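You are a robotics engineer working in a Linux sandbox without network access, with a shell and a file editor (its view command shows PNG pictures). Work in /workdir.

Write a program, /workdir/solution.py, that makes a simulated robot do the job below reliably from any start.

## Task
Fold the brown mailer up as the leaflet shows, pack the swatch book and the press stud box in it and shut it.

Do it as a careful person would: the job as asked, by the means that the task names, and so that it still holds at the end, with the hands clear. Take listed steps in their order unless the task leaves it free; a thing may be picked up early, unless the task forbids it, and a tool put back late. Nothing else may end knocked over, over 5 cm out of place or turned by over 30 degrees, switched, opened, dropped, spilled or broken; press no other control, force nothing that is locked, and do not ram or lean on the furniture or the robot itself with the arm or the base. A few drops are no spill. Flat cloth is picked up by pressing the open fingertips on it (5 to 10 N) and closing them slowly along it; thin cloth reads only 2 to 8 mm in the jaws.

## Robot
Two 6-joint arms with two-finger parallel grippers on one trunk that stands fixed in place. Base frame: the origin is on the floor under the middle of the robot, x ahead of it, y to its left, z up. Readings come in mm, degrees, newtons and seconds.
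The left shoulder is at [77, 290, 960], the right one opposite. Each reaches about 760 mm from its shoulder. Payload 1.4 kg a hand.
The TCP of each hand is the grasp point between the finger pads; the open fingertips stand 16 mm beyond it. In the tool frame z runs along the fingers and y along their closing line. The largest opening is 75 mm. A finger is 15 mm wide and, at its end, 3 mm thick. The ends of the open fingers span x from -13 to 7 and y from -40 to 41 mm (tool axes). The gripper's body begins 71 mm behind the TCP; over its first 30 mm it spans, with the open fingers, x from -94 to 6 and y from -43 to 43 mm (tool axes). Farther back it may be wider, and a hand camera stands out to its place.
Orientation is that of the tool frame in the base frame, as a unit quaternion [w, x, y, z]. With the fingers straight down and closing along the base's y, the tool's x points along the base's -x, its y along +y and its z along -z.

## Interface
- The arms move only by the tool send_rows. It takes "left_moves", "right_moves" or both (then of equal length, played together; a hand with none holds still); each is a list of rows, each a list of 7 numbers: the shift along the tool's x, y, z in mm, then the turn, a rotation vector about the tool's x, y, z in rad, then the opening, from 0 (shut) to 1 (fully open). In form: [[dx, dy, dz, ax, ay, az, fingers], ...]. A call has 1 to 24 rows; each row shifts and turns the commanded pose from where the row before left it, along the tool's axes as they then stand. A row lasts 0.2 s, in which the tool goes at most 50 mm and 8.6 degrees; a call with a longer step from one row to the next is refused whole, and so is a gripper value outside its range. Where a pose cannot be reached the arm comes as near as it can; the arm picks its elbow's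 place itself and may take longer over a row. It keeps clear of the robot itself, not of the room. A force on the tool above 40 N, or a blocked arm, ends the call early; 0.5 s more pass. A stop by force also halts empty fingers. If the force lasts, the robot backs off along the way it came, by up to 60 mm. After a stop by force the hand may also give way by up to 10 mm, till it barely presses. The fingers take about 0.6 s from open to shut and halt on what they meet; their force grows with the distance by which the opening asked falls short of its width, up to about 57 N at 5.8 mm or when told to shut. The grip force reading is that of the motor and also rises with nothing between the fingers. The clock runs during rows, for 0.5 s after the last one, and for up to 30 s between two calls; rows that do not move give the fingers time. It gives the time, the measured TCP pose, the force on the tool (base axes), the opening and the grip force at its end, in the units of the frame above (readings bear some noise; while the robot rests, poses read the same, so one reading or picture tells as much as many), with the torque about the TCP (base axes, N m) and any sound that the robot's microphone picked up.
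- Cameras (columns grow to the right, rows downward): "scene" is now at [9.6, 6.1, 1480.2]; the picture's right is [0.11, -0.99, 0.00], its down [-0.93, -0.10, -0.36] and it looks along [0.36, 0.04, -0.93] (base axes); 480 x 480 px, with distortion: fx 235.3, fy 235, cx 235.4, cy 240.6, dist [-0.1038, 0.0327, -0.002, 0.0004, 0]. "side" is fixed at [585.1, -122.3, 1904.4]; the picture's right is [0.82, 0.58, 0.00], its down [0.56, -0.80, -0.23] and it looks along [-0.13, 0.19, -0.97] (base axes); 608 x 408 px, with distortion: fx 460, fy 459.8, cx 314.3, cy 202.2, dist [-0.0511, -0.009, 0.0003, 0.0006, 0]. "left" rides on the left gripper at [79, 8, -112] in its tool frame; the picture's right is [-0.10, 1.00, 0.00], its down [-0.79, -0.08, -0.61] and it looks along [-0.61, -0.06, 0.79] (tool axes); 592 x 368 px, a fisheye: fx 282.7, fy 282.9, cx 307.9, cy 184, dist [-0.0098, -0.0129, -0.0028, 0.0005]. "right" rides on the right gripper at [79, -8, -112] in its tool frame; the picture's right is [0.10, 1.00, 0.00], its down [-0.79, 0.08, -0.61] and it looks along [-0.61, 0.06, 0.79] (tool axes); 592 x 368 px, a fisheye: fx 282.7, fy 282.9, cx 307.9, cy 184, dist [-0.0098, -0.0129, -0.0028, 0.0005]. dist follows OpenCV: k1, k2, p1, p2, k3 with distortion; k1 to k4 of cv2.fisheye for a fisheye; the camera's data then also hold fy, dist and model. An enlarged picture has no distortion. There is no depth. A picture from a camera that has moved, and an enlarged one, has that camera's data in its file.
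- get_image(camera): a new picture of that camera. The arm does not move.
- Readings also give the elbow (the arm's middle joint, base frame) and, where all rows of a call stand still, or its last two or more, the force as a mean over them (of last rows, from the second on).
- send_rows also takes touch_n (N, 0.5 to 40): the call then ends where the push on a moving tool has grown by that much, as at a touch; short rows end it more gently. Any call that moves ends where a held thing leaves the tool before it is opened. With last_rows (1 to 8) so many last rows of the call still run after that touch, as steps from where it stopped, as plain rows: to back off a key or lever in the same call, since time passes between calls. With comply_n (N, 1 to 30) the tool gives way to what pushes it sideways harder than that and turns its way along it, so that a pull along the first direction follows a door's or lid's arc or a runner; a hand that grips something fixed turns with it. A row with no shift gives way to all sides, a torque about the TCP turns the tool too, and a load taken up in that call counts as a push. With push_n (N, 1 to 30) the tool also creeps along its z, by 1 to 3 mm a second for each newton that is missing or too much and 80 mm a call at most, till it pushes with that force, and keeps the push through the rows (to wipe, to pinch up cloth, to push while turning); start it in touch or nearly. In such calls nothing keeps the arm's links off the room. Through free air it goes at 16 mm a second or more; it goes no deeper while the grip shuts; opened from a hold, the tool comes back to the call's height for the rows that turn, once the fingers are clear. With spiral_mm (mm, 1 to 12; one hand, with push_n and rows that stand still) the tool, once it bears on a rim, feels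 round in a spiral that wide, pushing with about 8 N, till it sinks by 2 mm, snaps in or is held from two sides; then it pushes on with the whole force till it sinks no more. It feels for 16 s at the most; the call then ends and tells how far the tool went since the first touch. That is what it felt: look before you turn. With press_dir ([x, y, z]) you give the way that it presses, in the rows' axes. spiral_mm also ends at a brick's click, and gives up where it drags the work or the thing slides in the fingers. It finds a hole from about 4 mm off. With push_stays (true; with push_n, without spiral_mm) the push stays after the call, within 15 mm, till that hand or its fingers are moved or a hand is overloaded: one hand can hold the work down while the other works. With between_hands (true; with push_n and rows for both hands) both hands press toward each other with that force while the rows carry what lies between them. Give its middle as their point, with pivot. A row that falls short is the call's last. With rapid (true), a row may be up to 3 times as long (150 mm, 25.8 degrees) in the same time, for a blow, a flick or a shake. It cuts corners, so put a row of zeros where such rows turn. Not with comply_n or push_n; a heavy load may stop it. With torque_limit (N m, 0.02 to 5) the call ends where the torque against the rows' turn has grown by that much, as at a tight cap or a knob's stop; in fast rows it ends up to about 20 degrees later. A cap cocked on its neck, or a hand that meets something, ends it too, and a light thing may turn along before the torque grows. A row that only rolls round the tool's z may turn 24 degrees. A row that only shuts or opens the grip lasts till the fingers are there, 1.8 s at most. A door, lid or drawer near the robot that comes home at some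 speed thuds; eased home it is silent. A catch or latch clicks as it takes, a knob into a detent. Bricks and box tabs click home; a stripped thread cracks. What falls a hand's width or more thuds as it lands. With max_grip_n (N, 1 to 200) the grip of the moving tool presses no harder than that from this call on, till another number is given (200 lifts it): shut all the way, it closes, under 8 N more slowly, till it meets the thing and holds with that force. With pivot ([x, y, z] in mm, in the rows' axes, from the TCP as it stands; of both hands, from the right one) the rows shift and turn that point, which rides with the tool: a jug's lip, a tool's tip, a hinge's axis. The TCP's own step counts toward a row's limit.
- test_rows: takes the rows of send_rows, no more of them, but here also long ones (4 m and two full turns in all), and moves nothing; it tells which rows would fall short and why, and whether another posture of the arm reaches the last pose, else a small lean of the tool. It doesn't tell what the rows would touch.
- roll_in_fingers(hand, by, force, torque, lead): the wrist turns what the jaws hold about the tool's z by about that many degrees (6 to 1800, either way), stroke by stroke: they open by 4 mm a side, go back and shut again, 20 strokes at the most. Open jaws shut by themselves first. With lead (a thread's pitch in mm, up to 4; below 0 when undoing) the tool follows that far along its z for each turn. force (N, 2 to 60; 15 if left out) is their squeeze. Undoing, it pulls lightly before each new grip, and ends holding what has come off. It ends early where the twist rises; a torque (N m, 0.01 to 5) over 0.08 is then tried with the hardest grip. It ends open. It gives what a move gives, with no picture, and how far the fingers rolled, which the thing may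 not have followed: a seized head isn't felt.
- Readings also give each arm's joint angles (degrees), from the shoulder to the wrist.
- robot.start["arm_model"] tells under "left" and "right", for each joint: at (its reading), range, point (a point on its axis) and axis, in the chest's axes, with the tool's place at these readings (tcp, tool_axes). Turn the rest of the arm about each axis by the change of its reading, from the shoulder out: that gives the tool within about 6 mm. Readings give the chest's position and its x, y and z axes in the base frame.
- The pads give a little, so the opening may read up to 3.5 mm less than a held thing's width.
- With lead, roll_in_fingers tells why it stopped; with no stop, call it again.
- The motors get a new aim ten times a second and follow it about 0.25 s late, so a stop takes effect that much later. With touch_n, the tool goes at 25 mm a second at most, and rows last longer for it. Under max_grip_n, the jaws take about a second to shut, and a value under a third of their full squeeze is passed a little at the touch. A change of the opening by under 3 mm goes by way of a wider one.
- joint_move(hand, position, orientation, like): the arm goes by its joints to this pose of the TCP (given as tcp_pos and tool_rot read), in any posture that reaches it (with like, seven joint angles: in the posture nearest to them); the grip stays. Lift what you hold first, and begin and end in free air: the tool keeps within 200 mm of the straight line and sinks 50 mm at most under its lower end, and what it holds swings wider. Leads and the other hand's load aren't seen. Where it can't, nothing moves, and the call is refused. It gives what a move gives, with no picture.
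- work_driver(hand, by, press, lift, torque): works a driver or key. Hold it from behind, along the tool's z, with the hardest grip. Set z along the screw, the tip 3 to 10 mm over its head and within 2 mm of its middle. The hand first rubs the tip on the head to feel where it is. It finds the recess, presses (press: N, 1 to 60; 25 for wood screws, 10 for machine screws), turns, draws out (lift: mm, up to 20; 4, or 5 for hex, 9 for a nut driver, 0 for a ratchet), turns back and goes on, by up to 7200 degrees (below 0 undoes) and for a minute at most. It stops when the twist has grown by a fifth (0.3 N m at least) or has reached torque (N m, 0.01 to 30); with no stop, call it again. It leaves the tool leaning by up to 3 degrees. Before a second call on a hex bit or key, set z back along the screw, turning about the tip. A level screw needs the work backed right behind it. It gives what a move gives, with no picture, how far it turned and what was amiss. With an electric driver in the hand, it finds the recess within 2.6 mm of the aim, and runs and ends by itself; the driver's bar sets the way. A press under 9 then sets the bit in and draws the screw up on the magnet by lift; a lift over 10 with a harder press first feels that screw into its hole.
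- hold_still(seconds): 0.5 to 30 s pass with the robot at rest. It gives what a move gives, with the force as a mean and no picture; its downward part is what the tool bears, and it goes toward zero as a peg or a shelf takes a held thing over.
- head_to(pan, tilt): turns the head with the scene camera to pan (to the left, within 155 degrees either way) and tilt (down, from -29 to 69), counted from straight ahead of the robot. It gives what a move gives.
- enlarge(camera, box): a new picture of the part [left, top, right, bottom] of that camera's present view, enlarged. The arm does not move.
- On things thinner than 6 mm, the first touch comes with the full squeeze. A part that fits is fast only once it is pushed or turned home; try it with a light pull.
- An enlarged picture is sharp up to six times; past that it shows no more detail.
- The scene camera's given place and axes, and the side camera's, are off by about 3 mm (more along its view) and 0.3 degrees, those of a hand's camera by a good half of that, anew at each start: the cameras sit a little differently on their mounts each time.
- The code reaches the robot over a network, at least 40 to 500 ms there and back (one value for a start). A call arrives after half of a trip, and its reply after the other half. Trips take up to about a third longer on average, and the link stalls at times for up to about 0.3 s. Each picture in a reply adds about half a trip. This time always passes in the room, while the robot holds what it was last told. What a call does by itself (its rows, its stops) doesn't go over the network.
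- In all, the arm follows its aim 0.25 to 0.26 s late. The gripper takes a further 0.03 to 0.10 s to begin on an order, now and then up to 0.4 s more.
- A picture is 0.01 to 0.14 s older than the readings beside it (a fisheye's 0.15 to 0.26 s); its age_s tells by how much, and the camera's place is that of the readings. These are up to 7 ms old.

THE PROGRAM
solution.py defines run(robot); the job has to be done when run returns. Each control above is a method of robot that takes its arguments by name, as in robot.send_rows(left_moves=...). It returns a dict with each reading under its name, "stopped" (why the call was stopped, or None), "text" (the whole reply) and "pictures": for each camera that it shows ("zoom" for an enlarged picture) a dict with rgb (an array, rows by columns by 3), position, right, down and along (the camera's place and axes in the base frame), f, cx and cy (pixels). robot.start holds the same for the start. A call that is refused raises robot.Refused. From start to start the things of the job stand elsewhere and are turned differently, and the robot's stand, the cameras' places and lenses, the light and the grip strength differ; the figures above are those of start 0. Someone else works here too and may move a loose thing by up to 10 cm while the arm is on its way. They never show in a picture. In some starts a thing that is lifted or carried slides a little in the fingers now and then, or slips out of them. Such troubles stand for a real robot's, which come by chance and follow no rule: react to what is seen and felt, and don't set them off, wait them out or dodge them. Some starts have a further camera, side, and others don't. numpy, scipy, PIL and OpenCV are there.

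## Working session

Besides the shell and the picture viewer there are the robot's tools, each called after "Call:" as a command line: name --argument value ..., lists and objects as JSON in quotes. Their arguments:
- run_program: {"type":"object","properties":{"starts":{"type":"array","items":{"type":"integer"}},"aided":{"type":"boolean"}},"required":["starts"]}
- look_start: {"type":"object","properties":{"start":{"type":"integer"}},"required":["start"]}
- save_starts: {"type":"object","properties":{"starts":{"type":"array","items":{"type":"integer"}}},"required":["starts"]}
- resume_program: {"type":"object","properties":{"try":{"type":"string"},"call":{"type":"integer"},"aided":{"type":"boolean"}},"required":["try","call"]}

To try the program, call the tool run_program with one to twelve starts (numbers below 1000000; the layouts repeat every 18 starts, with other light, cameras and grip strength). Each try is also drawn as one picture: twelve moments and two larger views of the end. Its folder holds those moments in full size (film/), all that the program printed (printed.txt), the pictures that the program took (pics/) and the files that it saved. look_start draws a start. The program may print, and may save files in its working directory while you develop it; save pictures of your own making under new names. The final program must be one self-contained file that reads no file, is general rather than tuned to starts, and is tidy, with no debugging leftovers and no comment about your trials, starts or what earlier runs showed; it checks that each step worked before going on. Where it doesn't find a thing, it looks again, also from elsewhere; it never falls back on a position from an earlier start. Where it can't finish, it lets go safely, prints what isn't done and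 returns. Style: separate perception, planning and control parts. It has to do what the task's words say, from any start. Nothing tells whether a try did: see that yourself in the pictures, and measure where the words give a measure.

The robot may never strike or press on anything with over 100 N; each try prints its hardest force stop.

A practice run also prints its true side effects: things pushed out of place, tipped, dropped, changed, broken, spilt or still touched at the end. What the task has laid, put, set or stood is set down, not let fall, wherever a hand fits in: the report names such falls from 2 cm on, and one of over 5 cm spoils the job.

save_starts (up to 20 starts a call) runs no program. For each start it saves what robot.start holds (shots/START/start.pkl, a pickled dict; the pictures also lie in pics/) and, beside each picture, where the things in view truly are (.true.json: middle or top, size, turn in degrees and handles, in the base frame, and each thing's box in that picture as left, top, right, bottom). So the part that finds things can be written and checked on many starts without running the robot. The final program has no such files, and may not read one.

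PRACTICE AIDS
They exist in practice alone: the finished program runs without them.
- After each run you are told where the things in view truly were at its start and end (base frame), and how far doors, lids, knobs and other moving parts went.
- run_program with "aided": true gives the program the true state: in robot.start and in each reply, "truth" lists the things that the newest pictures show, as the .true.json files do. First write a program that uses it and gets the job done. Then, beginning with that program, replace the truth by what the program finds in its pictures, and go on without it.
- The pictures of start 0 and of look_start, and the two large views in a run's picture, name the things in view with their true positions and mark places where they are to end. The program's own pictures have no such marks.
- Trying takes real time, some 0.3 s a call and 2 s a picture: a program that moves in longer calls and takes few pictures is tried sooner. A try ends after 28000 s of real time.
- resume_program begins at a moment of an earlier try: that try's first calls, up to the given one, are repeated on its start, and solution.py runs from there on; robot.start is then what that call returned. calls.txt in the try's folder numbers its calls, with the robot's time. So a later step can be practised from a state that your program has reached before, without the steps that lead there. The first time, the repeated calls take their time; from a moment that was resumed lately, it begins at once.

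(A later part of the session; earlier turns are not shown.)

```bash
cd /workdir && cat prog/h_ctl.py; cat tools/harness.py; cat tools/mk.py; cat tools/sum.sh
```

```text
# =============================================================================
# Control
# =============================================================================

JOINT_LAG = vec(0.2, 0.75, 0.35, 0.35, 0.35, 0.35)    # degrees by which friction holds a joint back
JOINT_SAG = vec(0, 0.2, 0, 0.1, 0, 0)


class Arm:
    """Turns aims into rows, making up for the arm's errors, softness and friction."""

    def __init__(self, hand, rig):
        self.hand, self.side, self.rig = hand, SIDE[hand], rig
        self.errors = ArmErrors(hand)
        self.way = np.zeros(6)
        self.command, self.unsure = self.read_pose(), True
        self.aim_here()

    def aim_here(self):
        """Makes the pose that the tool has now its aim."""
        self.goal_joints = self.read_joints()
        self.aim = Aim(self.pose, opening=self.width)

    def reading(self, name):
        return self.rig.readings[f"{self.hand}_{name}"]

    def read_pose(self):
        return Pose(self.reading("tcp_pos"), Rotation.from_quat(np.roll(self.reading("tool_rot"), -1)).as_matrix())

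    def read_joints(self):
        """Joint angles that agree with the TCP reading, which is the finer of the two."""
        by_joints = forward(self.hand, np.delete(self.reading("joint angles"), 2))
        pose = self.read_pose()
        return inverse(self.hand, pose.nudged(by_joints.minus(pose) * (0, 0, 0, 0.5, 0.5, 0.5)))[0]

    @property
    def width(self):
        return float(self.reading("width"))

    @property
    def loaded(self):
        """Whether the jaws squeeze something as wide as an item."""
        return self.width > 40 and self.reading("grip_force") > 15

    @property
    def force(self):
        """What the tool exerts."""
        readings = self.rig.readings
        return -vec(*readings.get(f"{self.hand}_mean force", readings[f"{self.hand}_contact_force"]))

    @property
    def pose(self):
        force = self.force
        return self.errors.tool(self.read_joints(), self.way[0], force if np.linalg.norm(force) > 2.5 else None)

    @property
    def tip(self):
        return self.pose(TIP)

    @property
    def miss(self):
        """How far the fingertips are from their aim."""
        return np.linalg.norm(self.tip - self.aim.pose(TIP))

    def joints_for(self, aim):
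        """Joint readings for an aim; at the arm's limits the fingers turn or lean a little about their tips."""
        def reaching(R):
            return self.errors.joints(tool_at(aim.pose(TIP), R), aim.force)

        R = aim.pose.R
        for _ in range(30):
            q, margin = reaching(R)
            if margin > 0:
                return q
            gains = vec(*[reaching(from_rotvec(axis / 2) @ R)[1] - margin for axis in (EX, EY, EZ)])
            R = from_rotvec(unit(gains)) @ R
        raise Failure(f"the {self.hand} arm does not reach {aim.pose.p.round()}")

    def command_for(self, aim):
        q = self.joints_for(aim)
        self.way = np.clip(self.way + (q - self.goal_joints) / 0.15, -1, 1)
        self.goal_joints = q
        self.aim = Aim(aim.pose, aim.force, self.aim.opening if aim.opening is None else aim.opening)
        q = q + JOINT_LAG * self.way - JOINT_SAG + SERVO_GIVE * push_torques(self.hand, q, aim.force)
        return forward(self.hand, np.clip(q, JOINT_LOW + 1, JOINT_HIGH - 1))


def rows_through(pose, commands):
    """The rows that take the commanded pose from `pose` through `commands`."""
    rows = []
    for command in commands:
        step = command.pose.minus(pose)
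        row = [*(step[:3] @ pose.R), *np.radians(step[3:] @ pose.R), np.clip(command.opening / FULL_OPENING, 0, 1)]
        rows.append([float(value) for value in row])
        pose = command.pose
    return rows


class Rig:
    """The robot: its two arms, its cameras and its latest readings."""

    def __init__(self, robot):
        self.robot = robot
        self.readings = robot.start
        self.left, self.right = Arm("left", self), Arm("right", self)
        self.arms = (self.left, self.right)
        self.clicks = 0

    def call(self, name, **arguments):
        try:
            reply = getattr(self.robot, name)(**arguments)
        except self.robot.Refused as refusal:
            raise Failure(f"the robot refused a call ({refusal})") from refusal
        if "left_tcp_pos" in reply:
            self.readings = reply
        self.clicks += str(reply.get("heard", "")).count("click")
        return reply

    def picture(self, camera):
        return self.call("get_image", camera=camera)["pictures"][camera]

    def play(self, paths, rest=0):
        """Plays one aim a row for each arm in `paths`, then `rest` still rows."""
        self.send([{arm: Aim(arm.command_for(path[min(i, len(path) - 1)]), opening=arm.aim.opening)
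                    for arm, path in paths.items()} for i in range(max(map(len, paths.values())) + rest)])

    def send(self, commands, **options):
        """Sends commanded poses in steps that a row allows; goes on where a flap merely left the fingers."""
        steps, last = [], {arm: Aim(arm.command) for arm in commands[0]}
        for ends in commands:
            ways = [ends[arm].pose.minus(last[arm].pose) for arm in ends]
            parts = 1 + int(max(max(np.linalg.norm(way[:3]) / 46, np.linalg.norm(way[3:]) / 8.3) for way in ways))
            steps += [{arm: last[arm].toward(ends[arm], (k + 1) / parts) for arm in ends} for k in range(parts)]
            last = ends
        for part in np.array_split(np.arange(len(steps)), (len(steps) + 23) // 24):
            rows = {f"{arm.hand}_moves": rows_through(arm.command, [steps[i][arm] for i in part]) for arm in last}
            resting = {arm: arm.read_pose() for arm in self.arms if arm not in last}
            stopped = self.call("send_rows", **rows, **options)["stopped"]
            for arm in last:
                arm.command = steps[part[-1]][arm].pose
            if stopped:
                self.recover(stopped, resting)
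                done = part[0] + int(re.search(r"row (\d+)", stopped)[1])
                return self.send(steps[done - 1:] + steps[-1:])

    def recover(self, stopped, resting):
        """A stop leaves both arms commanded to where they were just then; this gives a resting arm its push back."""
        wanted = {arm: Aim(arm.command, opening=arm.aim.opening) for arm in resting}
        for arm in self.arms:
            arm.command, arm.unsure = resting.get(arm, arm.read_pose()), True
        if "left the tool" not in stopped:
            raise Failure(f"a move was {stopped}")
        if wanted:
            self.send([wanted] * 2)
        for arm in self.arms:
            stopped = arm not in resting and self.rebase(arm)
            if stopped:
                return self.recover(stopped, resting)

    def grip(self, arm, opening, force=200):
        """Opens or shuts the fingers on the spot; they press no harder than `force` from now on."""
        arm.aim.opening = opening
        self.send([{arm: Aim(arm.command, opening=opening)}] * 2, max_grip_n=force)

    def move(self, aims, speed=12.0, turn=5.0, rest=0):
        """Moves arms in step along straight lines through their lists of aims, at most `speed` mm a row."""
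        paths = {arm: [] for arm in aims}
        last = {arm: arm.aim for arm in aims}
        for i in range(max(map(len, aims.values()))):
            ends = {arm: way[min(i, len(way) - 1)] for arm, way in aims.items()}
            count = 1 + int(max(max(np.linalg.norm(ends[arm].pose(TIP) - last[arm].pose(TIP)) / speed,
                                    np.linalg.norm(ends[arm].pose.minus(last[arm].pose)[3:]) / turn,
                                    np.linalg.norm(ends[arm].force - last[arm].force) / 2.5) for arm in aims))
            for arm in aims:
                paths[arm] += [last[arm].toward(ends[arm], (k + 1) / count) for k in range(count)]
            last = ends
        self.play(paths, rest)

    def swing(self, aims, rest=0):
        """Moves arms through free air to their aims, evenly in their joints."""
        for arm in aims:
            if arm.unsure:
                self.rebase(arm)
                arm.aim_here()
        ends = {arm: arm.joints_for(aim) for arm, aim in aims.items()}
        count = 2 + int(max(max(np.abs(ends[arm] - arm.goal_joints).max() / 7,
                                np.linalg.norm(aims[arm].pose.p - arm.aim.pose.p) / 35) for arm in aims))
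        self.play({arm: [Aim(arm.errors.tool(q), opening=aim.opening)
                         for q in np.linspace(arm.goal_joints, ends[arm], count + 1)[1:-1]] + [aim]
                   for arm, aim in aims.items()}, rest)

    def lift(self, arm, height, outward=0):
        self.move({arm: [Aim(arm.aim.pose), Aim(arm.aim.pose.shifted((0, outward * arm.side, height)))]})

    def perform(self, arm, frame, strokes):
        """Plays planned strokes with one arm; `frame` is the frame they were planned in."""
        for stroke in strokes:
            aims = [planned.placed(frame, arm.side) for planned in stroke.aims]
            if stroke.kind == "swing":
                self.swing({arm: aims[0]})
            elif stroke.kind == "line":
                self.move({arm: aims}, **stroke.pace)
            elif stroke.kind == "lift":
                self.lift(arm, stroke.height, stroke.outward)
            elif stroke.kind == "jaws":
                self.grip(arm, stroke.opening, stroke.force)
            elif stroke.kind == "wait":
                self.call("hold_still", seconds=stroke.seconds)
            elif stroke.kind == "feel" and arm.width < stroke.width:
                raise Failure(f"the {arm.hand} hand is empty")

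    def let_go(self, arm):
        """Frees a hand from wherever a step broke off: it eases, opens a little, backs out and rises."""
        arm.aim_here()
        back = backed_off(arm.aim.pose, 50)
        self.move({arm: [arm.aim]})
        self.grip(arm, min(arm.width + 10 * (arm.width > 1), FULL_OPENING))
        self.move({arm: [Aim(back), Aim(back.shifted(EZ * shortfall(back(TIP)[2], TABLE_Z + 110)))]})

    def rebase(self, arm):
        """Makes the robot's own commanded pose known again; returns why that was stopped, if it was."""
        arm.command, arm.unsure = arm.read_pose(), False
        return self.call("joint_move", hand=arm.hand, position=arm.command.p.tolist(),
                         orientation=np.roll(Rotation.from_matrix(arm.command.R).as_quat(), 1).tolist(),
                         like=list(arm.reading("joint angles")))["stopped"]


# ---- development harness ----
import pickle, base64, zlib, traceback, sys, io, time
np.set_printoptions(precision=1, suppress=True, linewidth=200, legacy='1.25')
def say(*a): print(*[round(float(x),2) if isinstance(x,(float,np.floating)) else x for x in a],file=_OUT,flush=True)
ABBR={'front wall':'F','back wall':'B','lid':'lid','tuck flap':'tuck'}
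for _n in('left','right'):
    for _a,_b in(('front ear','fe'),('back ear','be'),('outer wall','o'),('wall top','t'),('inner wall','i'),('lid wing','w')): ABBR[_n+' '+_a]=_n[0].upper()+_b
LONG={(n[0].upper()+''.join(w[0] for w in n.split()[1:]) if ' ' in n else {'front':'F','back':'B'}.get(n,n)):n for n in PANELS if n!='floor'}
class Spy:
    def __init__(s,robot,n): s._r=robot;s.start=robot.start;s.Refused=robot.Refused;s.n=n;s.log=[];s.last={}
    def __getattr__(s,name):
        def f(**k):
            s.n+=1;r=getattr(s._r,name)(**k);s.last=r
            s.log.append((s.n,name,k,{x:({c:{u:w for u,w in p.items() if u!='rgb'} for c,p in y.items()} if x=='pictures' else y) for x,y in r.items()}))
            odd=[l for l in r['text'].split('\n') if any(w in l for w in('short','heard','stopped'))]
            if odd: say('  #',s.n,*[o[:110] for o in odd])
            return r
        return f
def truth():
    T={}
    for t in SPY.last.get('truth') or []:
        if t['name'][13:] in ABBR and 'moves' in t: T[ABBR[t['name'][13:]]]=t['now']
        elif 'centre' in t: T[t['name']]=t
    return T
def keep(label): cv2.imwrite('pk_%03d_%s.jpg'%(SPY.n,label.replace(' ','_')),list(SPY.last['pictures'].values())[0]['rgb'][...,::-1],[1,96])
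def patch(cls,name):
    def deco(f): old=getattr(cls,name);setattr(cls,name,lambda *a,**k:f(old,*a,**k))
    return deco
@patch(MailerFit,'agreement')
def _(old,s,m): global AG;AG=old(s,m);return AG
@patch(Watcher,'look')
def _(old,s,ranges=None,cases=({},)):
    before=s.mailer;LOOKS.append((SPY.n+1,before.pose.p,before.pose.heading,before.angles,ranges,(s.scene.pose.p,s.scene.pose.R),[(a.hand,a.pose.p,a.pose.R,a.width) for a in s.rig.arms]))
    try: return old(s,ranges,cases)
    finally:
        m=s.mailer;T=truth();t=T.get('brown mailer');keep('look');e=m.pose.minus(on_table(*t['centre'][:2],t['yaw']+90))[[0,1,5]].round() if t else ''
        say('[%d]'%SPY.n,'%.0f,%.0f,%.0f'%(*m.pose.p[:2],m.pose.heading),e,'%.2f'%AG,*[f"{k}={m[n]:.0f}"+(f"({T[k]:.0f})" if abs(T.get(k,m[n])-m[n])>3 else '') for k,n in LONG.items() if n in(ranges or{}) or abs(T.get(k,m[n])-m[n])>(8 if k[1:] not in('t','i') else 14)])
def _item(s,how,item,p):
    t=truth().get(item.name);keep(how);say('[%d]'%SPY.n,how,item.name[:5],p and np.r_[p.p[:2],p.heading].round(),p and t and np.r_[p.p[:2]-t['centre'][:2],wrap(p.heading-t['yaw'],180)].round());return p
@patch(Watcher,'locate')
def _(old,s,item): return _item(s,'loc',item,old(s,item))
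@patch(Watcher,'locate_by_hand')
def _(old,s,arm,item,near): return _item(s,'hand',item,old(s,arm,item,near))
@patch(Watcher,'holds')
def _(old,s,item):
    r=old(s,item);t=truth().get(item.name);keep('holds');say('[%d]'%SPY.n,'holds',r,t and(s.mailer.pose.inv()(t['centre']).round(),t['yaw'],t['tilt']));return r
@patch(Watcher,'survey')
def _(old,s):
    old(s);l=find_leaflet(s.scene,s.room.corner);g=working_pose(s.room);pickle.dump(s.scene.data,open('scene.pkl','wb'))
    say('survey',s.mailer.pose.p[:2],s.mailer.pose.heading,s.room.corner,l and np.r_[l.p[:2],l.heading],'goal',g.p[:2],g.heading)
_fae=fit_arm_errors
def fit_arm_errors(h,shots,b): r=_fae(h,shots,b);say('cal',len(shots),r[1],r[0].params[:9].round());return r
@patch(Rig,'perform')
def _(old,s,arm,frame,strokes):
    name=getattr(strokes,'__name__','')
    for i,st in enumerate(strokes):
        old(s,arm,frame,[st])
        print(SPY.n,arm.hand[0],name,i,st.kind,'tip',frame.inv()(arm.tip).round(),'err',((arm.tip-arm.aim.pose(TIP))@frame.R).round(),'F',arm.force@frame.R,'w',arm.width,arm.reading('grip_force'),file=_DET,flush=True)
        if (name,i) in PEEK: peek(f'{name}{i}')
def peek(label):
    w=JOB.watcher;w.close_up(w.mailer.pose(block((-110,-150,0),(130,150,100))));keep(label);T=truth()
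    print('   ',label,*[f'{k}={T[k]:.0f}' for k in LONG if abs(T.get(k,0))>1.5],file=_DET,flush=True)
class _P(pickle.Pickler):
    def persistent_id(s,o):
        if isinstance(o,Spy): return 'robot'
        if isinstance(o,type) and globals().get(o.__name__) is o and o.__name__!='Rotation': return o.__name__
        if isinstance(o,np.ndarray) and o.size>50000: return o.shape
class _U(pickle.Unpickler):
    def persistent_load(s,i): return SPY if i=='robot' else np.zeros(i,'f') if isinstance(i,tuple) else globals()[i]
def run(robot):
    global _OUT,_DET,SPY,JOB,LOOKS
    _OUT=open('out.txt','w');_DET=open('det.txt','w');SPY=Spy(robot,0);LOOKS=[];first=0
    try:
        if STATES:
            import difflib;STATE=STATES[max(STATES,key=lambda k:difflib.SequenceMatcher(None,k,robot.start['text'][:600],False).ratio())]
            SPY.n,first,b=pickle.loads(zlib.decompress(base64.b64decode(STATE)));JOB=_U(io.BytesIO(b)).load()
            if 'left_tcp_pos' in robot.start: JOB.rig.readings=robot.start
        else: JOB=Job(SPY)
        if 'experiment' in globals(): experiment(JOB)
        for i,(name,step) in list(enumerate(JOB.steps()))[first:LAST+1]:
            def logged():
                try: return step()
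                except Failure as f: say('!! FAIL',SPY.n,f);raise
            t=JOB.attempt(logged,TRIES)
            if t: say('!! GAVE UP',name,t);break
            b=io.BytesIO();_P(b).dump(JOB);pickle.dump((SPY.n,i+1,b.getvalue()),open(f'ck_{i}.pkl','wb'));say('== CK',i,name[:22],'call',SPY.n,'t',JOB.rig.readings['time_s'])
    except Exception:
        say(*[l.strip()[-40:] for l in traceback.format_exc().split("\n") if l.startswith("  File")],traceback.format_exc()[-200:])
    pickle.dump(SPY.log,open('log.pkl','wb'));pickle.dump(LOOKS,open('looks.pkl','wb'))
PEEK={('lift_ear',3),('raise_by_ear',6),('bend_front',3),('bend_back',4),('raise_side_wall',4),('stand_wall_up',3),('catch_wall',2),('roll_inner_wall',0),('pinch_wall',1),('seat_wall',2),('seat_wall',3),('lay_in',5),('twist_wing',5),('fold_wing',2),('fold_tuck',5),('take_lid',3),('take_lid',4),('take_lid',5),('press_lid',0),('press_lid',2)}
#!/usr/bin/env python3
"""mk.py final | mk.py LAST TRIES [run_glob:ck ...] [exp.py] -> solution.py (several checkpoints: chosen by the reply they resume from)"""
import sys,glob,zlib,base64,pickle
src='\n\n\n'.join(open(f).read().strip('\n') for f in sorted(glob.glob('/workdir/prog/[a-z]_*.py')))+'\n';a=sys.argv[1:]
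if a[0]!='final':
    st={};exp=''
    for x in a[2:]:
        if x.endswith('.py'): exp+=open(x).read();continue
        g,ck=x.split(':');run=glob.glob(f'/workdir/runs/{g}')[0];b=open(f'{run}/ck_{ck}.pkl','rb').read();n=pickle.loads(b)[0];print('resume',run.split('/')[-1],'call',n)
        st[next(r['text'] for m,_,_,r in pickle.load(open(run+'/log.pkl','rb')) if m==n)[:600]]=base64.b64encode(zlib.compress(b)).decode()
    src+=open('/workdir/tools/harness.py').read()+f'\nSTATES={st!r};LAST={a[0]};TRIES={a[1]}\n'+exp
compile(src,'solution.py','exec');open('/workdir/solution.py','w').write(src)
#!/bin/bash
for d in /workdir/runs/$1_*; do echo "## ${d##*/}: $(grep '== CK' $d/out.txt | tail -1 | cut -c4-60) $(grep -E '^\[' $d/out.txt | tail -1 | cut -d']' -f3 | cut -c1-40)"; grep -E "!!|File|Error|stopped|short" $d/out.txt | grep -v "left the tool" | cut -c1-130; done
```

```bash
cd /workdir && for d in runs/059_* runs/055_*; do echo "## $d"; grep -E "^    (raise_by_ear6|lift_ear3|bend_front3)" $d/det.txt | awk '/bend_front3/{print; exit} {print}' | tr '\n' '|' | sed 's/  */ /g'; echo; grep -E "bend_front [23] " $d/det.txt | head -2; done
```

```text
## runs/059_start36
 lift_ear3 Rfe=36| raise_by_ear6 F=32 Rfe=38| bend_front3 F=117 Rfe=2|
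117 r bend_front 2 line tip [-50. -50.  28.] err [-26.  -5.  -7.] F [ 7.3 -0.3 -5.2] w 0.0 42.9
118 r bend_front 3 wait tip [-48. -50.  27.] err [-23.  -5.  -8.] F [ 5.7  0.2 -4.3] w 0.0 43.5
## runs/059_start37
 lift_ear3 Rfe=36| raise_by_ear6 F=32 Rfe=38| bend_front3 F=125|
109 r bend_front 2 line tip [-47. -53.  24.] err [-23.  -8. -11.] F [ 6.3  1.1 -5.2] w 0.0 41.4
110 r bend_front 3 wait tip [-46. -53.  23.] err [-22.  -8. -12.] F [ 5.7  0.6 -3.8] w 0.0 42.1
## runs/059_start38
 lift_ear3 Rfe=36| raise_by_ear6 F=32 Rfe=39| bend_front3 F=140 Lfe=-11 Rfe=-13|
111 r bend_front 2 line tip [-21. -44.  38.] err [3. 1. 3.] F [ 5.   1.4 -7.3] w 0.0 44.3
112 r bend_front 3 wait tip [-20. -43.  37.] err [5. 2. 2.] F [ 3.5  0.9 -6. ] w 0.0 44.0
## runs/059_start39
 lift_ear3 Rfe=34| raise_by_ear6 F=32 Rfe=38| bend_front3 F=119 Rfe=2|
159 r bend_front 2 line tip [-45. -54.  23.] err [-21.  -9. -12.] F [ 5.   1.  -3.8] w 0.0 42.3
160 r bend_front 3 wait tip [-45. -54.  23.] err [-21.  -9. -12.] F [ 5.7  0.5 -4.2] w 0.0 42.1
## runs/059_start40
 lift_ear3 Rfe=34| raise_by_ear6 F=32 Rfe=38| bend_front3 F=136 Lfe=-3 Rfe=-3|
111 r bend_front 2 line tip [-23. -48.  33.] err [ 2. -3. -2.] F [ 3.9  1.8 -6.2] w 0.0 43.9
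112 r bend_front 3 wait tip [-21. -46.  33.] err [ 3. -1. -2.] F [ 3.   0.7 -6.1] w 0.0 44.6
## runs/059_start42
 lift_ear3 Rfe=35| raise_by_ear6 F=32 Rfe=38| bend_front3 F=106 Rfe=6|
103 r bend_front 2 line tip [-49. -52.  22.] err [-25.  -7. -13.] F [ 5.4  0.5 -3.5] w 0.0 44.8
104 r bend_front 3 wait tip [-49. -53.  23.] err [-25.  -8. -12.] F [ 6.5  0.3 -5.6] w 0.0 45.4
## runs/059_start44
 lift_ear3 Rfe=34| raise_by_ear6 F=32 Rfe=38| bend_front3 F=140 Lfe=-10 Rfe=-12|
117 r bend_front 2 line tip [-22. -45.  38.] err [3. 0. 3.] F [ 4.3  1.4 -6.8] w 0.0 41.3
118 r bend_front 3 wait tip [-19. -44.  37.] err [5. 1. 2.] F [ 3.1  0.6 -6.1] w 0.0 41.3
## runs/059_start47
 lift_ear3 Rfe=38| raise_by_ear6 F=32 Rfe=39| bend_front3 F=136 Lfe=-3 Rfe=-3|
107 r bend_front 2 line tip [-16. -47.  37.] err [ 9. -2.  2.] F [ 1.8  1.7 -7.1] w 0.0 39.1
108 r bend_front 3 wait tip [-16. -46.  37.] err [ 8. -1.  2.] F [ 2.4  0.7 -5.7] w 0.0 38.1
## runs/059_start48
 lift_ear3 Rfe=36| raise_by_ear6 F=32 Rfe=38| bend_front3 F=139 Lfe=-8 Rfe=-9|
137 r bend_front 2 line tip [-21. -47.  37.] err [ 3. -2.  2.] F [ 4.7  1.7 -7.7] w 0.0 38.5
138 r bend_front 3 wait tip [-20. -46.  36.] err [ 5. -1.  1.] F [ 3.3  0.5 -6. ] w 0.0 38.3
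## runs/059_start51
 lift_ear3 Rfe=35| raise_by_ear6 F=32 Rfe=38| bend_front3 F=137 Lfe=-4 Rfe=-4|
102 r bend_front 2 line tip [-16. -46.  35.] err [ 8. -1. -0.] F [ 1.8  1.  -7. ] w 0.0 43.9
103 r bend_front 3 wait tip [-17. -46.  34.] err [ 8. -1. -1.] F [ 2.4  0.4 -6.1] w 0.0 44.1
## runs/059_start53
 lift_ear3 Rfe=35| raise_by_ear6 F=32 Rfe=38| bend_front3 F=103 Rfe=7|
118 r bend_front 2 line tip [-48. -49.  21.] err [-24.  -4. -14.] F [ 7.2  0.6 -2.4] w 0.0 43.3
119 r bend_front 3 wait tip [-47. -48.  21.] err [-23.  -3. -14.] F [ 6.5  0.6 -4.7] w 0.0 42.9
## runs/059_start63
 lift_ear3 Rfe=36| raise_by_ear6 F=32 Rfe=38| bend_front3 F=139 Lfe=-9 Rfe=-10|
113 r bend_front 2 line tip [-18. -46.  39.] err [ 6. -1.  4.] F [ 3.6  1.5 -6.3] w 0.0 46.0
114 r bend_front 3 wait tip [-16. -45.  37.] err [8. 0. 2.] F [ 3.   0.6 -5.9] w 0.0 45.7
## runs/055_start20
 lift_ear3 Rfe=35| raise_by_ear6 F=32 Rfe=38| bend_front3 F=136 Lfe=-4 Rfe=-4|
113 r bend_front 2 line tip [-15. -44.  35.] err [9. 1. 1.] F [ 3.3  1.8 -5.6] w 0.0 44.3
114 r bend_front 3 wait tip [-14. -43.  35.] err [11.  2.  0.] F [ 2.4  0.7 -6. ] w 0.0 44.1
## runs/055_start25
 lift_ear3 Rfe=35| raise_by_ear6 F=32 Rfe=38| bend_front3 F=109 Rfe=5|
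115 r bend_front 2 line tip [-49. -50.  25.] err [-25.  -5. -10.] F [ 7.2  0.8 -5.1] w 0.0 40.3
116 r bend_front 3 wait tip [-49. -50.  25.] err [-24.  -5. -10.] F [ 6.3  0.2 -5.1] w 0.0 40.4
## runs/055_start32
 lift_ear3 Rfe=33| raise_by_ear6 F=33 Rfe=38| bend_front3 F=140 Lfe=-10 Rfe=-12|
130 r bend_front 2 line tip [-23. -46.  36.] err [ 1. -1.  1.] F [ 5.1  1.5 -9.4] w 0.0 44.1
131 r bend_front 3 wait tip [-21. -45.  35.] err [ 3.  0. -0.] F [ 3.2  0.7 -6.5] w 0.0 44.2
## runs/055_start34
 lift_ear3 Rfe=35| raise_by_ear6 F=32 Rfe=38| bend_front3 F=135|
105 r bend_front 2 line tip [-21. -48.  32.] err [ 4. -3. -3.] F [ 3.2  1.9 -4.4] w 0.0 42.5
106 r bend_front 3 wait tip [-20. -47.  32.] err [ 5. -2. -3.] F [ 2.6  0.9 -5.1] w 0.0 42.5
## runs/055_start41
 lift_ear3 Rfe=38| raise_by_ear6 F=31 Rfe=38| bend_front3 F=138 Lfe=-8 Rfe=-8|
131 r bend_front 2 line tip [-20. -46.  36.] err [ 4. -1.  1.] F [ 3.5  1.8 -6.1] w 0.0 45.1
132 r bend_front 3 wait tip [-19. -45.  36.] err [5. 0. 1.] F [ 3.1  0.8 -6.4] w 0.0 45.2
## runs/055_start45
 lift_ear3 Rfe=33| raise_by_ear6 F=32 Rfe=38| bend_front3 F=138 Lfe=-7 Rfe=-8|
113 r bend_front 2 line tip [-18. -45.  36.] err [ 7. -0.  1.] F [ 3.3  0.8 -7.1] w 0.0 45.5
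114 r bend_front 3 wait tip [-17. -45.  35.] err [7. 0. 0.] F [ 3.3  0.6 -6.2] w 0.0 45.9
```

```bash
cd /workdir && for d in runs/059_* runs/055_*; do echo "## $d $(grep -E "^    (bend_back4)" $d/det.txt | tr '\n' '|' | sed 's/  */ /g')"; grep -E "raise_by_ear 11 " $d/det.txt | cut -d' ' -f1,6- | head -2; done; cat tools/ed.py; ls exp | tail -30
```

```text
## runs/059_start36  bend_back4 F=68 lid=12 tuck=2 Lbe=-5 Rfe=7|
112 tip [ -84. -144.    8.] err [-2.  0.  2.] F [ 0.5  0.2 -3. ] w 0.0 43.3
145 tip [  79. -144.    8.] err [-3.  0.  3.] F [ 2.1  0.3 -2.7] w 0.0 43.6
## runs/059_start37  bend_back4 F=73 lid=12 Lbe=-4 Rfe=7|
104 tip [ -80. -144.    7.] err [2. 0. 2.] F [ 0.7  0.4 -3.7] w 0.0 42.0
137 tip [  84. -146.    9.] err [ 2. -1.  3.] F [ 2.   0.3 -2.7] w 0.0 42.1
## runs/059_start38  bend_back4 F=83 lid=12 tuck=2 Lbe=-4 Rfe=-2|
106 tip [ -78. -143.    6.] err [4. 1. 1.] F [ 0.2  0.1 -1.8] w 0.0 44.3
139 tip [  83. -146.    7.] err [ 1. -2.  2.] F [ 1.5 -0.1 -2. ] w 0.0 44.8
## runs/059_start39  bend_back4 F=69 lid=13 Lbe=-4 Rfe=7|
154 tip [ -83. -143.    7.] err [-1.  1.  1.] F [ 0.9  0.4 -3.2] w 0.0 41.2
187 tip [  81. -146.    9.] err [-1. -1.  3.] F [ 1.6 -0.  -2.3] w 0.0 42.4
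## runs/059_start40  bend_back4 F=81 lid=12 Lbe=-5 Rfe=4|
106 tip [ -81. -144.    7.] err [1. 0. 1.] F [ 0.5  0.2 -2.6] w 0.0 44.2
139 tip [  83. -145.    7.] err [ 1. -0.  2.] F [ 1.6  0.1 -2.6] w 0.0 43.9
## runs/059_start42  bend_back4 F=83 lid=12 Lbe=-5 Rfe=-2|
98 tip [ -81. -146.    6.] err [ 1. -2.  1.] F [ 0.6  0.3 -2.2] w 0.0 44.9
155 tip [  85. -148.    7.] err [ 3. -3.  1.] F [ 0.9  0.  -2.3] w 0.0 44.9
## runs/059_start44  bend_back4 F=83 lid=12 Lbe=-5 Rfe=-2|
112 tip [ -80. -144.    7.] err [2. 0. 2.] F [ 0.8  0.4 -3.3] w 0.0 41.9
145 tip [  84. -145.    8.] err [ 2. -1.  2.] F [ 1.4  0.5 -2.4] w 0.0 41.9
## runs/059_start47  bend_back4 F=81 lid=12 Lbe=-4 Rfe=4|
102 tip [ -80. -145.    5.] err [ 2. -1. -1.] F [ 0.4  0.1 -1.9] w 0.0 38.6
141 tip [  82. -144.    5.] err [-0. -0.  0.] F [ 1.7 -0.1 -1.7] w 0.0 38.2
## runs/059_start48  bend_back4 F=82 lid=12 Lbe=-5 Rfe=-2|
132 tip [ -79. -144.    7.] err [3. 0. 2.] F [ 0.8  0.3 -3. ] w 0.0 38.2
165 tip [  84. -147.    8.] err [ 2. -3.  3.] F [ 1.9  0.  -2. ] w 0.0 39.1
## runs/059_start51  bend_back4 F=81 lid=12 Lbe=-5 Rfe=3|
97 tip [ -82. -145.    6.] err [ 0. -1.  1.] F [ 1.   0.1 -3. ] w 0.0 44.0
130 tip [  84. -146.    7.] err [ 2. -2.  1.] F [ 1.8 -0.1 -2.9] w 0.0 44.8
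## runs/059_start53 
113 tip [ -81. -146.    7.] err [ 1. -2.  2.] F [ 1.1  0.  -2.5] w 0.0 43.2
## runs/059_start63  bend_back4 F=82 lid=12 Lbe=-4 Rfe=-2|
108 tip [ -80. -146.    6.] err [ 2. -1.  0.] F [ 0.3 -0.1 -2. ] w 0.0 46.1
147 tip [  84. -146.    6.] err [ 2. -2.  0.] F [ 1.4 -0.1 -1.7] w 0.0 44.9
## runs/055_start20 
108 tip [ -77. -144.    6.] err [5. 0. 0.] F [ 0.5  0.1 -1.9] w 0.0 44.6
141 tip [  85. -144.    5.] err [ 3. -0. -0.] F [-0.5  0.1 -1.2] w 0.0 42.8
## runs/055_start25  bend_back4 F=84 lid=14 Lbe=-4 Rfe=-2|
110 tip [ -81. -145.    8.] err [ 1. -1.  3.] F [ 0.7  0.6 -3.5] w 0.0 41.2
167 tip [  84. -145.    8.] err [ 2. -1.  3.] F [ 1.4  0.  -2.5] w 0.0 40.0
## runs/055_start32  bend_back4 F=83 lid=12 Lbe=-5 Rfe=-2|
125 tip [ -80. -143.    7.] err [2. 1. 2.] F [ 0.5  0.1 -3. ] w 0.0 44.2
158 tip [  82. -143.    8.] err [-0.  1.  3.] F [ 1.9 -0.  -3. ] w 0.0 44.7
## runs/055_start34  bend_back4 F=80 lid=12 Lbe=-5 Rfe=6|
100 tip [ -83. -145.    7.] err [-1. -0.  2.] F [ 0.4  0.3 -2.6] w 0.0 42.9
133 tip [  80. -145.    8.] err [-2. -1.  3.] F [ 2.  -0.1 -2.1] w 0.0 42.7
## runs/055_start41  bend_back4 F=82 lid=14 Lbe=-4|
126 tip [ -82. -142.    8.] err [-0.  2.  2.] F [ 0.7  0.2 -3.2] w 0.0 44.9
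159 tip [  82. -146.    8.] err [-0. -1.  2.] F [ 2.5  0.4 -3.1] w 0.0 45.7
## runs/055_start45 
108 tip [ -81. -144.    7.] err [ 1. -0.  1.] F [ 0.8  0.4 -3.3] w 0.0 45.5
141 tip [  83. -145.    6.] err [ 1. -1.  1.] F [ 0.8  0.2 -3. ] w 0.0 45.2
def rep(f,a,b):
    f='/workdir/prog/'+f if '/' not in f else f
    s=open(f).read();assert s.count(a)==1,(f,s.count(a),a[:60]);open(f,'w').write(s.replace(a,b))
def repdef(f,start,end,b):
    f='/workdir/prog/'+f;s=open(f).read();assert s.count(start)==1,(s.count(start),start);i=s.index(start);j=s.index(end,i+1) if end else len(s);open(f,'w').write(s[:i]+b+s[j:])
e1.py
e10.py
e11.py
e12.py
e13.py
e14.py
e15.py
e16.py
e17.py
e18.py
e19.py
e2.py
e20.py
e21.py
e22.py
e23.py
e24.py
e25.py
e26.py
e3.py
e4.py
e5.py
e6.py
e7.py
e8.py
e9.py
x56.py
```

```bash
cd /workdir && cat prog/e_watch.py; sed -n 1,60p prog/f_plan.py; grep -n "def tool_axes" -A12 prog/a_model.py
```

```text
class Watcher:
    """Keeps track of the room, the mailer and the items with the robot's cameras."""

    def __init__(self, rig):
        self.rig = rig
        self.scene = self.room = self.mailer = None

    def close_up(self, points, margin=0):
        """An enlarged scene picture that holds the given points."""
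        pixels = self.scene.project(points)
        middle = (pixels.min(0) + pixels.max(0)) / 2
        half = max(np.ptp(pixels, axis=0).max() / 2 + margin, 38)
        box = np.clip(np.r_[middle - half, middle + half], 0, self.scene.rgb.shape[0] - 1)
        reply = self.rig.call("enlarge", camera="scene", box=[int(v) for v in box])
        return View(reply["pictures"]["zoom"], self.scene.pose)

    def survey(self):
        """Finds the flat blank, corrects the scene camera's pose by it, and finds the table and the leaflet."""
        for pan, tilt in ((0, 60), (0, 68), (15, 55), (-15, 55)):
            self.rig.call("head_to", pan=pan, tilt=tilt)
            self.scene = View(self.rig.picture("scene"))
            rough, _ = search_blank(self.scene)
            view = self.close_up(rough(flat(OUTLINE)))
            level = fit_blank(view, rough, (20, 20, 0.01, 0.001, 0.001, 5), (20, 10, 5, 3))[0]
            seen, _, agreeing = fit_blank(view, level, (5, 5, 5, 0.3, 0.3, 1), (3, 3))
            if agreeing > 120:
                break
        else:
            raise Failure("no flat mailer was found")
        self.mailer = Mailer(on_table(*seen.p[:2], seen.heading))
        self.scene.pose = self.mailer.pose @ seen.inv() @ self.scene.pose
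        corner = table_corner(self.scene)
        self.room = Room(corner, find_leaflet(self.scene, corner))

    def expect(self, angles):
        self.mailer = self.mailer.changed(angles)

    def look(self, ranges=None, cases=({},)):
        """Measures the mailer's place and the creases in `ranges`; searches wider if it is not where it was.

        Each of `cases` is a guess at some angles, and the one that the picture bears out best is taken."""
        hands = [body for arm in self.rig.arms for body in hand_solids(arm.hand, arm.pose, arm.width)]

        def fitted(mailer):
            guesses = [mailer.changed(case) for case in cases]
            fit = MailerFit(self.close_up(np.vstack([guess.corners() for guess in guesses]), 10), hands)
            best = max((fit.follow(guess, ranges or {}) for guess in guesses), key=fit.evidence)
            return best, fit.agreement(best)

        found, agreement = fitted(self.mailer)
        if agreement < 0.66:
            wide = MailerFit(self.close_up(self.mailer.corners(), 40), hands)
            moved = fitted(wide.slide(wide.slide(self.mailer, 120, 40), 40, 16))
            found, agreement = max((found, agreement), moved, key=lambda pair: pair[1])
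        if agreement < 0.5:
            raise Failure("the mailer does not look as it should")
        self.mailer = found.changed(pose=on_table(*found.pose.p[:2], found.pose.heading))
        return self.mailer

    def locate(self, item):
        """The item's pose on the table, or None."""
        spots = item_spots(View(self.rig.picture("scene"), self.scene.pose), item, self.room.corner)
        return next(filter(None, (self.locate_near(item, spot) for spot in spots)), None)

    def locate_near(self, item, spot):
        return find_item(self.close_up(spot + block((-110, -110, 0), (110, 110, 0))), item, spot)

    def locate_by_hand(self, arm, item, near):
        """The pose of an item under a hand: by that hand's camera if it can tell, else by the scene camera."""
        return (find_item(View(self.rig.picture(arm.hand), arm.pose @ arm.errors.camera), item, near)
                or self.locate_near(item, near))

    def holds(self, item):
        """Whether the item is seen through the open top of the mailer."""
        opening = self.mailer.pose([[(x, y, 62) for x in range(-54, 55, 2)] for y in range(-90, 91, 2)])
        view = self.close_up(opening.reshape(-1, 3))
        colours = sample(cv2.GaussianBlur(view.rgb, (0, 0), 1), view.project(opening))
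        return (item.colour(colours) > 1).mean() > 0.035
# =============================================================================
# Planning
# =============================================================================

NO_FORCE = np.zeros(3)


class Aim:
    """What a hand is to do at one moment: its true pose, the force it exerts, its opening in mm."""

    def __init__(self, pose, force=NO_FORCE, opening=None):
        self.pose, self.force, self.opening = pose, np.asarray(force, float), opening

    def toward(self, other, share):
        turn = from_rotvec(to_rotvec(other.pose.R @ self.pose.R.T) * share)
        tip = self.pose(TIP) + (other.pose(TIP) - self.pose(TIP)) * share
        return Aim(tool_at(tip, turn @ self.pose.R), self.force + (other.force - self.force) * share, other.opening)

    def placed(self, frame, side):
        """An aim that was planned for the left hand in `frame`, for the hand on `side` and in the base frame."""
        mirror = np.diag([1.0, side, 1.0])
        pose = Pose(mirror @ self.pose.p, mirror @ self.pose.R @ mirror)
        return Aim(frame @ pose, frame.R @ mirror @ self.force, self.opening)


def aim(point, R, force=NO_FORCE, opening=None, at=TIP):
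    return Aim(tool_at(point, R, vec(*at)), force, opening)


def backed_off(pose, distance):
    return pose @ Pose((0, 0, -distance))


# ---- laying the work out ----------------------------------------------------

BLANK_MIDDLE = vec(35, 0, 0)
WORK_EXTREMES = vec((290, 88, 0), (210, 145, 0), (221, 163, 190), (160, 229, 118), (140, 300, 54), (172, 358, 158),
                    (166, 401, 206), (-166, 322, 141), (-206, 52, 115), (-211, -179, 125), (-203, -256, 145))
LOW_HAND_ZONES = [flat([(x0, y0), (x1, y0), (x1, y1), (x0, y1)]) for x0, x1, y0, y1 in (
    (-65, 65, -365, 365), (-112, 112, -280, 280), (-150, 295, -160, 160), (112, 230, -250, 0), (230, 295, -285, 0))]


def shortfall(value, wanted):
    return np.maximum(wanted - value, 0)


def working_pose(room):
    """Where both arms reach the mailer well, and it and they stay on the table and clear of the room."""
    def cost(pose):
        terms = np.r_[(pose.p[0] - 395) / 25, pose.p[1] / 50, pose.heading / 4,
                      shortfall(room.gap(pose(WORK_EXTREMES)), 25) / 8,
                      shortfall(pose.p[:2] - room.corner, vec(66, 285)) / 8]
        return terms @ terms

    return min((on_table(x, y, heading) for x in range(370, 435, 4) for y in range(-90, 61, 6)
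                for heading in range(-3, 9)), key=cost)


def slide_path(room, start, goal):
    """Poses that take the flat blank from `start` to `goal`, bent round the leaflet where need be."""
233:def tool_axes(yaw, lean=0.0, toward=0.0):
234-    """Fingers down with their sloping edge facing `yaw`, then pointed `lean` degrees toward `toward`."""
235-    return rz(toward) @ ry(-lean) @ rz(yaw - toward) @ np.diag([-1.0, 1.0, -1.0])
236-
237-
238-def tool_at(point, R, at=TIP):
239-    """The tool pose that has its own point `at` on `point`."""
240-    return Pose(np.asarray(point, float) - R @ at, R)
241-
242-
243-# ---- mailer -----------------------------------------------------------------
244-
245-CARD = 2.9
```

```bash
cd /workdir && for d in runs/059_* ; do echo "## $d $(grep -B1 -E "CK [23] " $d/out.txt | grep '^\[' | cut -d']' -f2- | tr '\n' '|')"; done; cat tools/clear.py | head -40; cat tools/dry2.py
```

```text
## runs/059_start36  402,-1,1 [-1.  0. -0.] 0.90 F=71| 402,-1,1 [-1.  1. -0.] 0.79 B=81|
## runs/059_start37  403,2,1 [-2.  3. -0.] 0.94 F=73| 403,1,1 [-1.  3.  1.] 0.86 B=81|
## runs/059_start38  403,4,3 [-3.  3.  0.] 0.98 F=83| 403,4,3 [-2.  3.  1.] 0.92 B=81|
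## runs/059_start39  406,-3,1 [-0.  4.  0.] 0.93 F=71| 405,-3,1 [ 0.  3. -0.] 0.84 B=83(80)|
## runs/059_start40  406,-2,4 [-1. -0. -0.] 0.92 F=80| 407,-2,4 [ 1.  0. -0.] 0.85 B=82|
## runs/059_start42  414,-23,3 [ 1.  0. -0.] 0.89 F=83 Rfe=9(-2)| 415,-24,2 [2. 0. 0.] 0.79 B=81|
## runs/059_start44  403,7,2 [ 4.  1. -0.] 0.92 F=83| 404,7,1 [6. 1. 0.] 0.81 B=82|
## runs/059_start47  408,-2,4 [ 2.  0. -0.] 0.98 F=80| 409,-2,3 [3. 1. 0.] 0.88 B=81|
## runs/059_start48  408,4,1 [ 0. -4. -0.] 0.95 F=82| 409,4,0 [ 1. -4.  0.] 0.86 B=82|
## runs/059_start51  410,-4,4 [3. 5. 0.] 0.93 F=81| 411,-5,4 [ 4.  5. -0.] 0.85 B=82|
## runs/059_start53 
## runs/059_start63  404,-6,8 [-6.  4. -0.] 0.92 F=82| 404,-6,8 [-6.  4. -0.] 0.85 B=81|
exec(open('/workdir/tools/plib.py').read())
def clearance(strokes,mailer,names,hand='left',show=True):
    "min gap (mm) between the hand's solids and sampled points of the named panels, per stroke"
    pts=np.vstack([mailer.panel(n)(PANEL_EDGES[n][0]) for n in names]);own=sum([[n]*len(PANEL_EDGES[n][0]) for n in names],[]);E=ArmErrors(hand);op=0;last=None;room=Room(vec(200,-400),None)
    for i,s in enumerate(strokes):
        if s.kind=='jaws': op=s.opening
        out=[]
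        for a in s.aims:
            a=a.placed(mailer.pose,SIDE[hand]);op=op if a.opening is None else a.opening
            for u in((.25,.5,.75,1) if last else(1,)):
                p=a.pose if u==1 else last.toward(a,u).pose if s.kind=='line' else E.tool(E.joints(last.pose)[0]*(1-u)+u*E.joints(a.pose)[0])
                S=np.array(hand_solids(hand,p,op));g=(S[...,:3]@pts.T+S[...,3:]).max(1);k=np.unravel_index(g.argmin(),g.shape);out.append((round(g.min()),int(k[0]),own[k[1]],round(E.joints(p)[1]),round(room.arm_gap(hand,p))))
            last=a
        if out: print(' ',i,s.kind,min(out)[:3],'margin',min(o[3] for o in out),'plate',min(o[4] for o in out),end=';')
    print()
exec(open('/workdir/tools/plib.py').read())
LAY={0:((331,342,61),(516,-269,105),(440,-5,-18),(250,-410),(612,254,2)),1:((398,350,32),(481,-319,-173),(400,24,-9),(246,-410),(560,306,12)),2:((391,497,119),(476,-161,99),(415,211,21),(302,-308),(676,338,2)),
3:((296,306,-159),(456,-359,-36),(408,-2,-16),(204,-454),(544,358,7)),4:((392,331,174),(499,-304,-152),(392,17,12),(204,-454),(528,274,-5)),5:((532,516,62),(630,-116,72),(456,117,-7),(354,-316),(738,344,2)),
6:((408,424,2),(271,-205,159),(328,57,14),(204,-358),(532,302,-2)),7:((429,239,146),(459,-430,-15),(479,-136,32),(302,-514),(592,106,5)),8:((357,505,-29),(373,-166,-59),(332,136,-10),(202,-306),(500,354,-7)),
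9:((353,396,-120),(409,-326,104),(299,81,-13),(202,-410),(496,206,-2)),10:((303,355,80),(442,-241,157),(390,-3,149),(202,-466),(584,194,5)),11:((454,479,60),(447,-227,63),(420,137,-18),(302,-354),(612,266,-5)),
12:((291,213,153),(392,-276,-4),(460,-30,-45),(204,-414),(580,230,7)),13:((355,390,65),(308,-296,6),(373,2,9),(204,-410),(532,300,-2)),14:((392,325,-17),(594,-284,61),(449,0,-30),(294,-458),(668,250,0)),
15:((387,491,-84),(477,-104,98),(317,162,10),(204,-306),(524,322,10)),16:((366,463,-75),(308,-236,83),(442,-33,72),(204,-414),(568,242,5)),17:((352,316,-63),(365,-264,26),(436,-67,49),(204,-414),(524,298,0))}
class Fake:
    Refused=KeyError
    def __init__(s):
        s.start={'text':'','stopped':None,'heard':'click, click'}
        for h in SIDE:
            p=tool_at((270,390*SIDE[h],940),tool_axes(0));s.start.update({h+'_tcp_pos':p.p,h+'_tool_rot':[0,0,1,0],h+'_joint angles':np.insert(inverse(h,p)[0],2,0),h+'_width':60,h+'_contact_force':[0,0,0]})
    def __getattr__(s,n): return lambda **k:s.start
REC=[];_jf=Arm.joints_for;CUR=[''];ITEM={};MOVES=[];PATHS=[]
def jf(s,a):
    try: q=_jf(s,a);m=s.errors.joints(a.pose,a.force)[1];e=np.linalg.norm(s.errors.tool(q,force=a.force).minus(a.pose)[3:])
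    except Failure: q,m=s.errors.joints(a.pose);e=99
    REC.append((s.hand[0]+':'+CUR[0],s.errors.tool(q),e,s.hand));return q
Arm.joints_for=jf;T=[0]
def send(s,c,**k): s.clicks=2;T[0]+=.2*len(c)+.9*((len(c)+23)//24)
Rig.send=send;Arm.tip=property(lambda s:s.aim.pose(TIP));Rig.rebase=lambda s,a:0;Rig.picture=lambda *a:0
_pf=Rig.perform
def pf(s,a,f,st): o=CUR[0];CUR[0]=getattr(st,'__name__',o);_pf(s,a,f,st);CUR[0]=o
Rig.perform=pf
def look(s,r=None,cases=None):
    if cases and len(cases)==1: s.expect({k:82 for k in cases[0]})
    elif cases and s.rig.clicks: k=list(r)[0];s.expect(cases[-1]|{k:90}) if s.mailer[k]>15 and s.mailer[k.split()[0]+' front ear']==90 else 0
    if r and 'left outer' in r and s.mailer['left outer']<50: s.expect(dict(front=72,back=72))
    return s.mailer
Watcher.look=look;Watcher.locate=lambda s,i:ITEM[i];Watcher.locate_by_hand=lambda s,a,i,n:ITEM[i];H=[0]
def holds(s,i): H[0]+=1;return H[0]%2==0
Watcher.holds=holds
def fit_arm_errors(h,shots,b): NS.append(len(shots));return ArmErrors(h),len(shots)
_ca=Job.carry
def carry(s,a,i,p,g,q): _ca(s,a,i,p,g,q);ITEM[i]=q;VIA.append((i,q));MOVES.append(f"{i.name[0]}{a.hand[0]}:{np.degrees(np.arccos(-g.R[2,2])):.0f}")
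Job.carry=carry;VIA=[]
_dr=Job.drag
def drag(s,p): PATHS.extend(p);_dr(s,p)
Job.drag=drag;NS=[]
def go(n):
    b,st,m,c,l=LAY[n];ITEM.update({BOOK:on_table(*b),STUD_BOX:on_table(*st)});[x.clear() for x in(REC,MOVES,PATHS,NS,VIA)];T[0]=0;t0=time.time()
    def survey(s): s.mailer=Mailer(on_table(*m));s.room=Room(vec(*c),on_table(*l))
    Watcher.survey=survey;job=Job(Fake())
    for name,step in job.steps():
        CUR[0]=name.split()[0]
        try: step()
        except Failure as f: print('FAIL',name,f);break
    E={};G={}
    for k,p,e,h in REC:
        E[k]=max(E.get(k,0),round(e));G[k]=min(G.get(k,99),round(job.room.arm_gap(h,p)))
    lid=Mailer(job.goal).changed(dict(back=86,lid=2));S=[b for nm,b in zip(PANELS,lid.solids()) if nm in family('lid')];L={}
    for k,p,e,h in REC:
        if k[2:] in('stand_wall_up','roll_inner_wall','seat_wall','clamp_wall','lay_in','catch_wall'): L[k]=min(L.get(k,99),round(job.room.arm_gap(h,p,S)))
    print(L)
    print(n,job.goal.p[:2],NS,*MOVES,'ease',{k:v for k,v in E.items() if v>2},'gap',{k:v for k,v in G.items() if v<8},'slide',[round(job.room.gap(p(flat(OUTLINE))).min()) for p in PATHS[:1]],round(min([99]+[job.room.gap(p(flat(OUTLINE))).min() for p in PATHS])),round(T[0]),round(time.time()-t0))
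    im=np.full((250,400,3),255,np.uint8);px=lambda P:np.int32(np.c_[(620-P[:,1])/3,(880-P[:,0])/3]);dr=lambda P,c:cv2.polylines(im,[px(P)],True,c)
    for p in PATHS[::3]: dr(p(flat(OUTLINE)),(200,200,200))
    for z in LOW_HAND_ZONES: dr(job.goal(z),(180,255,180))
    dr(on_table(*m)(flat(OUTLINE)),(0,150,255));dr(job.goal(flat(OUTLINE)),(0,0,0));dr(flat(c+vec((0,0),(0,1),(1,1),(1,0))*TABLE_SIZE),(0,0,0));dr(on_table(*l)(flat([(0,0),(193,0),(193,420),(0,420)])),(255,0,255))
    for i,p in((BOOK,b),(STUD_BOX,st)): dr(on_table(*p)(i.corners[:12]),(0,0,255));dr(ITEM[i](i.corners[:12]),(255,0,0))
    for i,q in VIA: dr(q(i.corners[:12]),(255,0,0))
    cv2.putText(im,str(n),(3,20),0,.6,(0,0,0));return im
if __name__=='__main__':
    I=[go(int(n)) for n in sys.argv[1:] or LAY];I+=[I[0]*0]*(-len(I)%4);cv2.imwrite('/workdir/pics/m.png',cv2.resize(np.vstack([np.hstack(I[k:k+4]) for k in range(0,len(I),4)]),None,fx=.8,fy=.8,interpolation=3))
```

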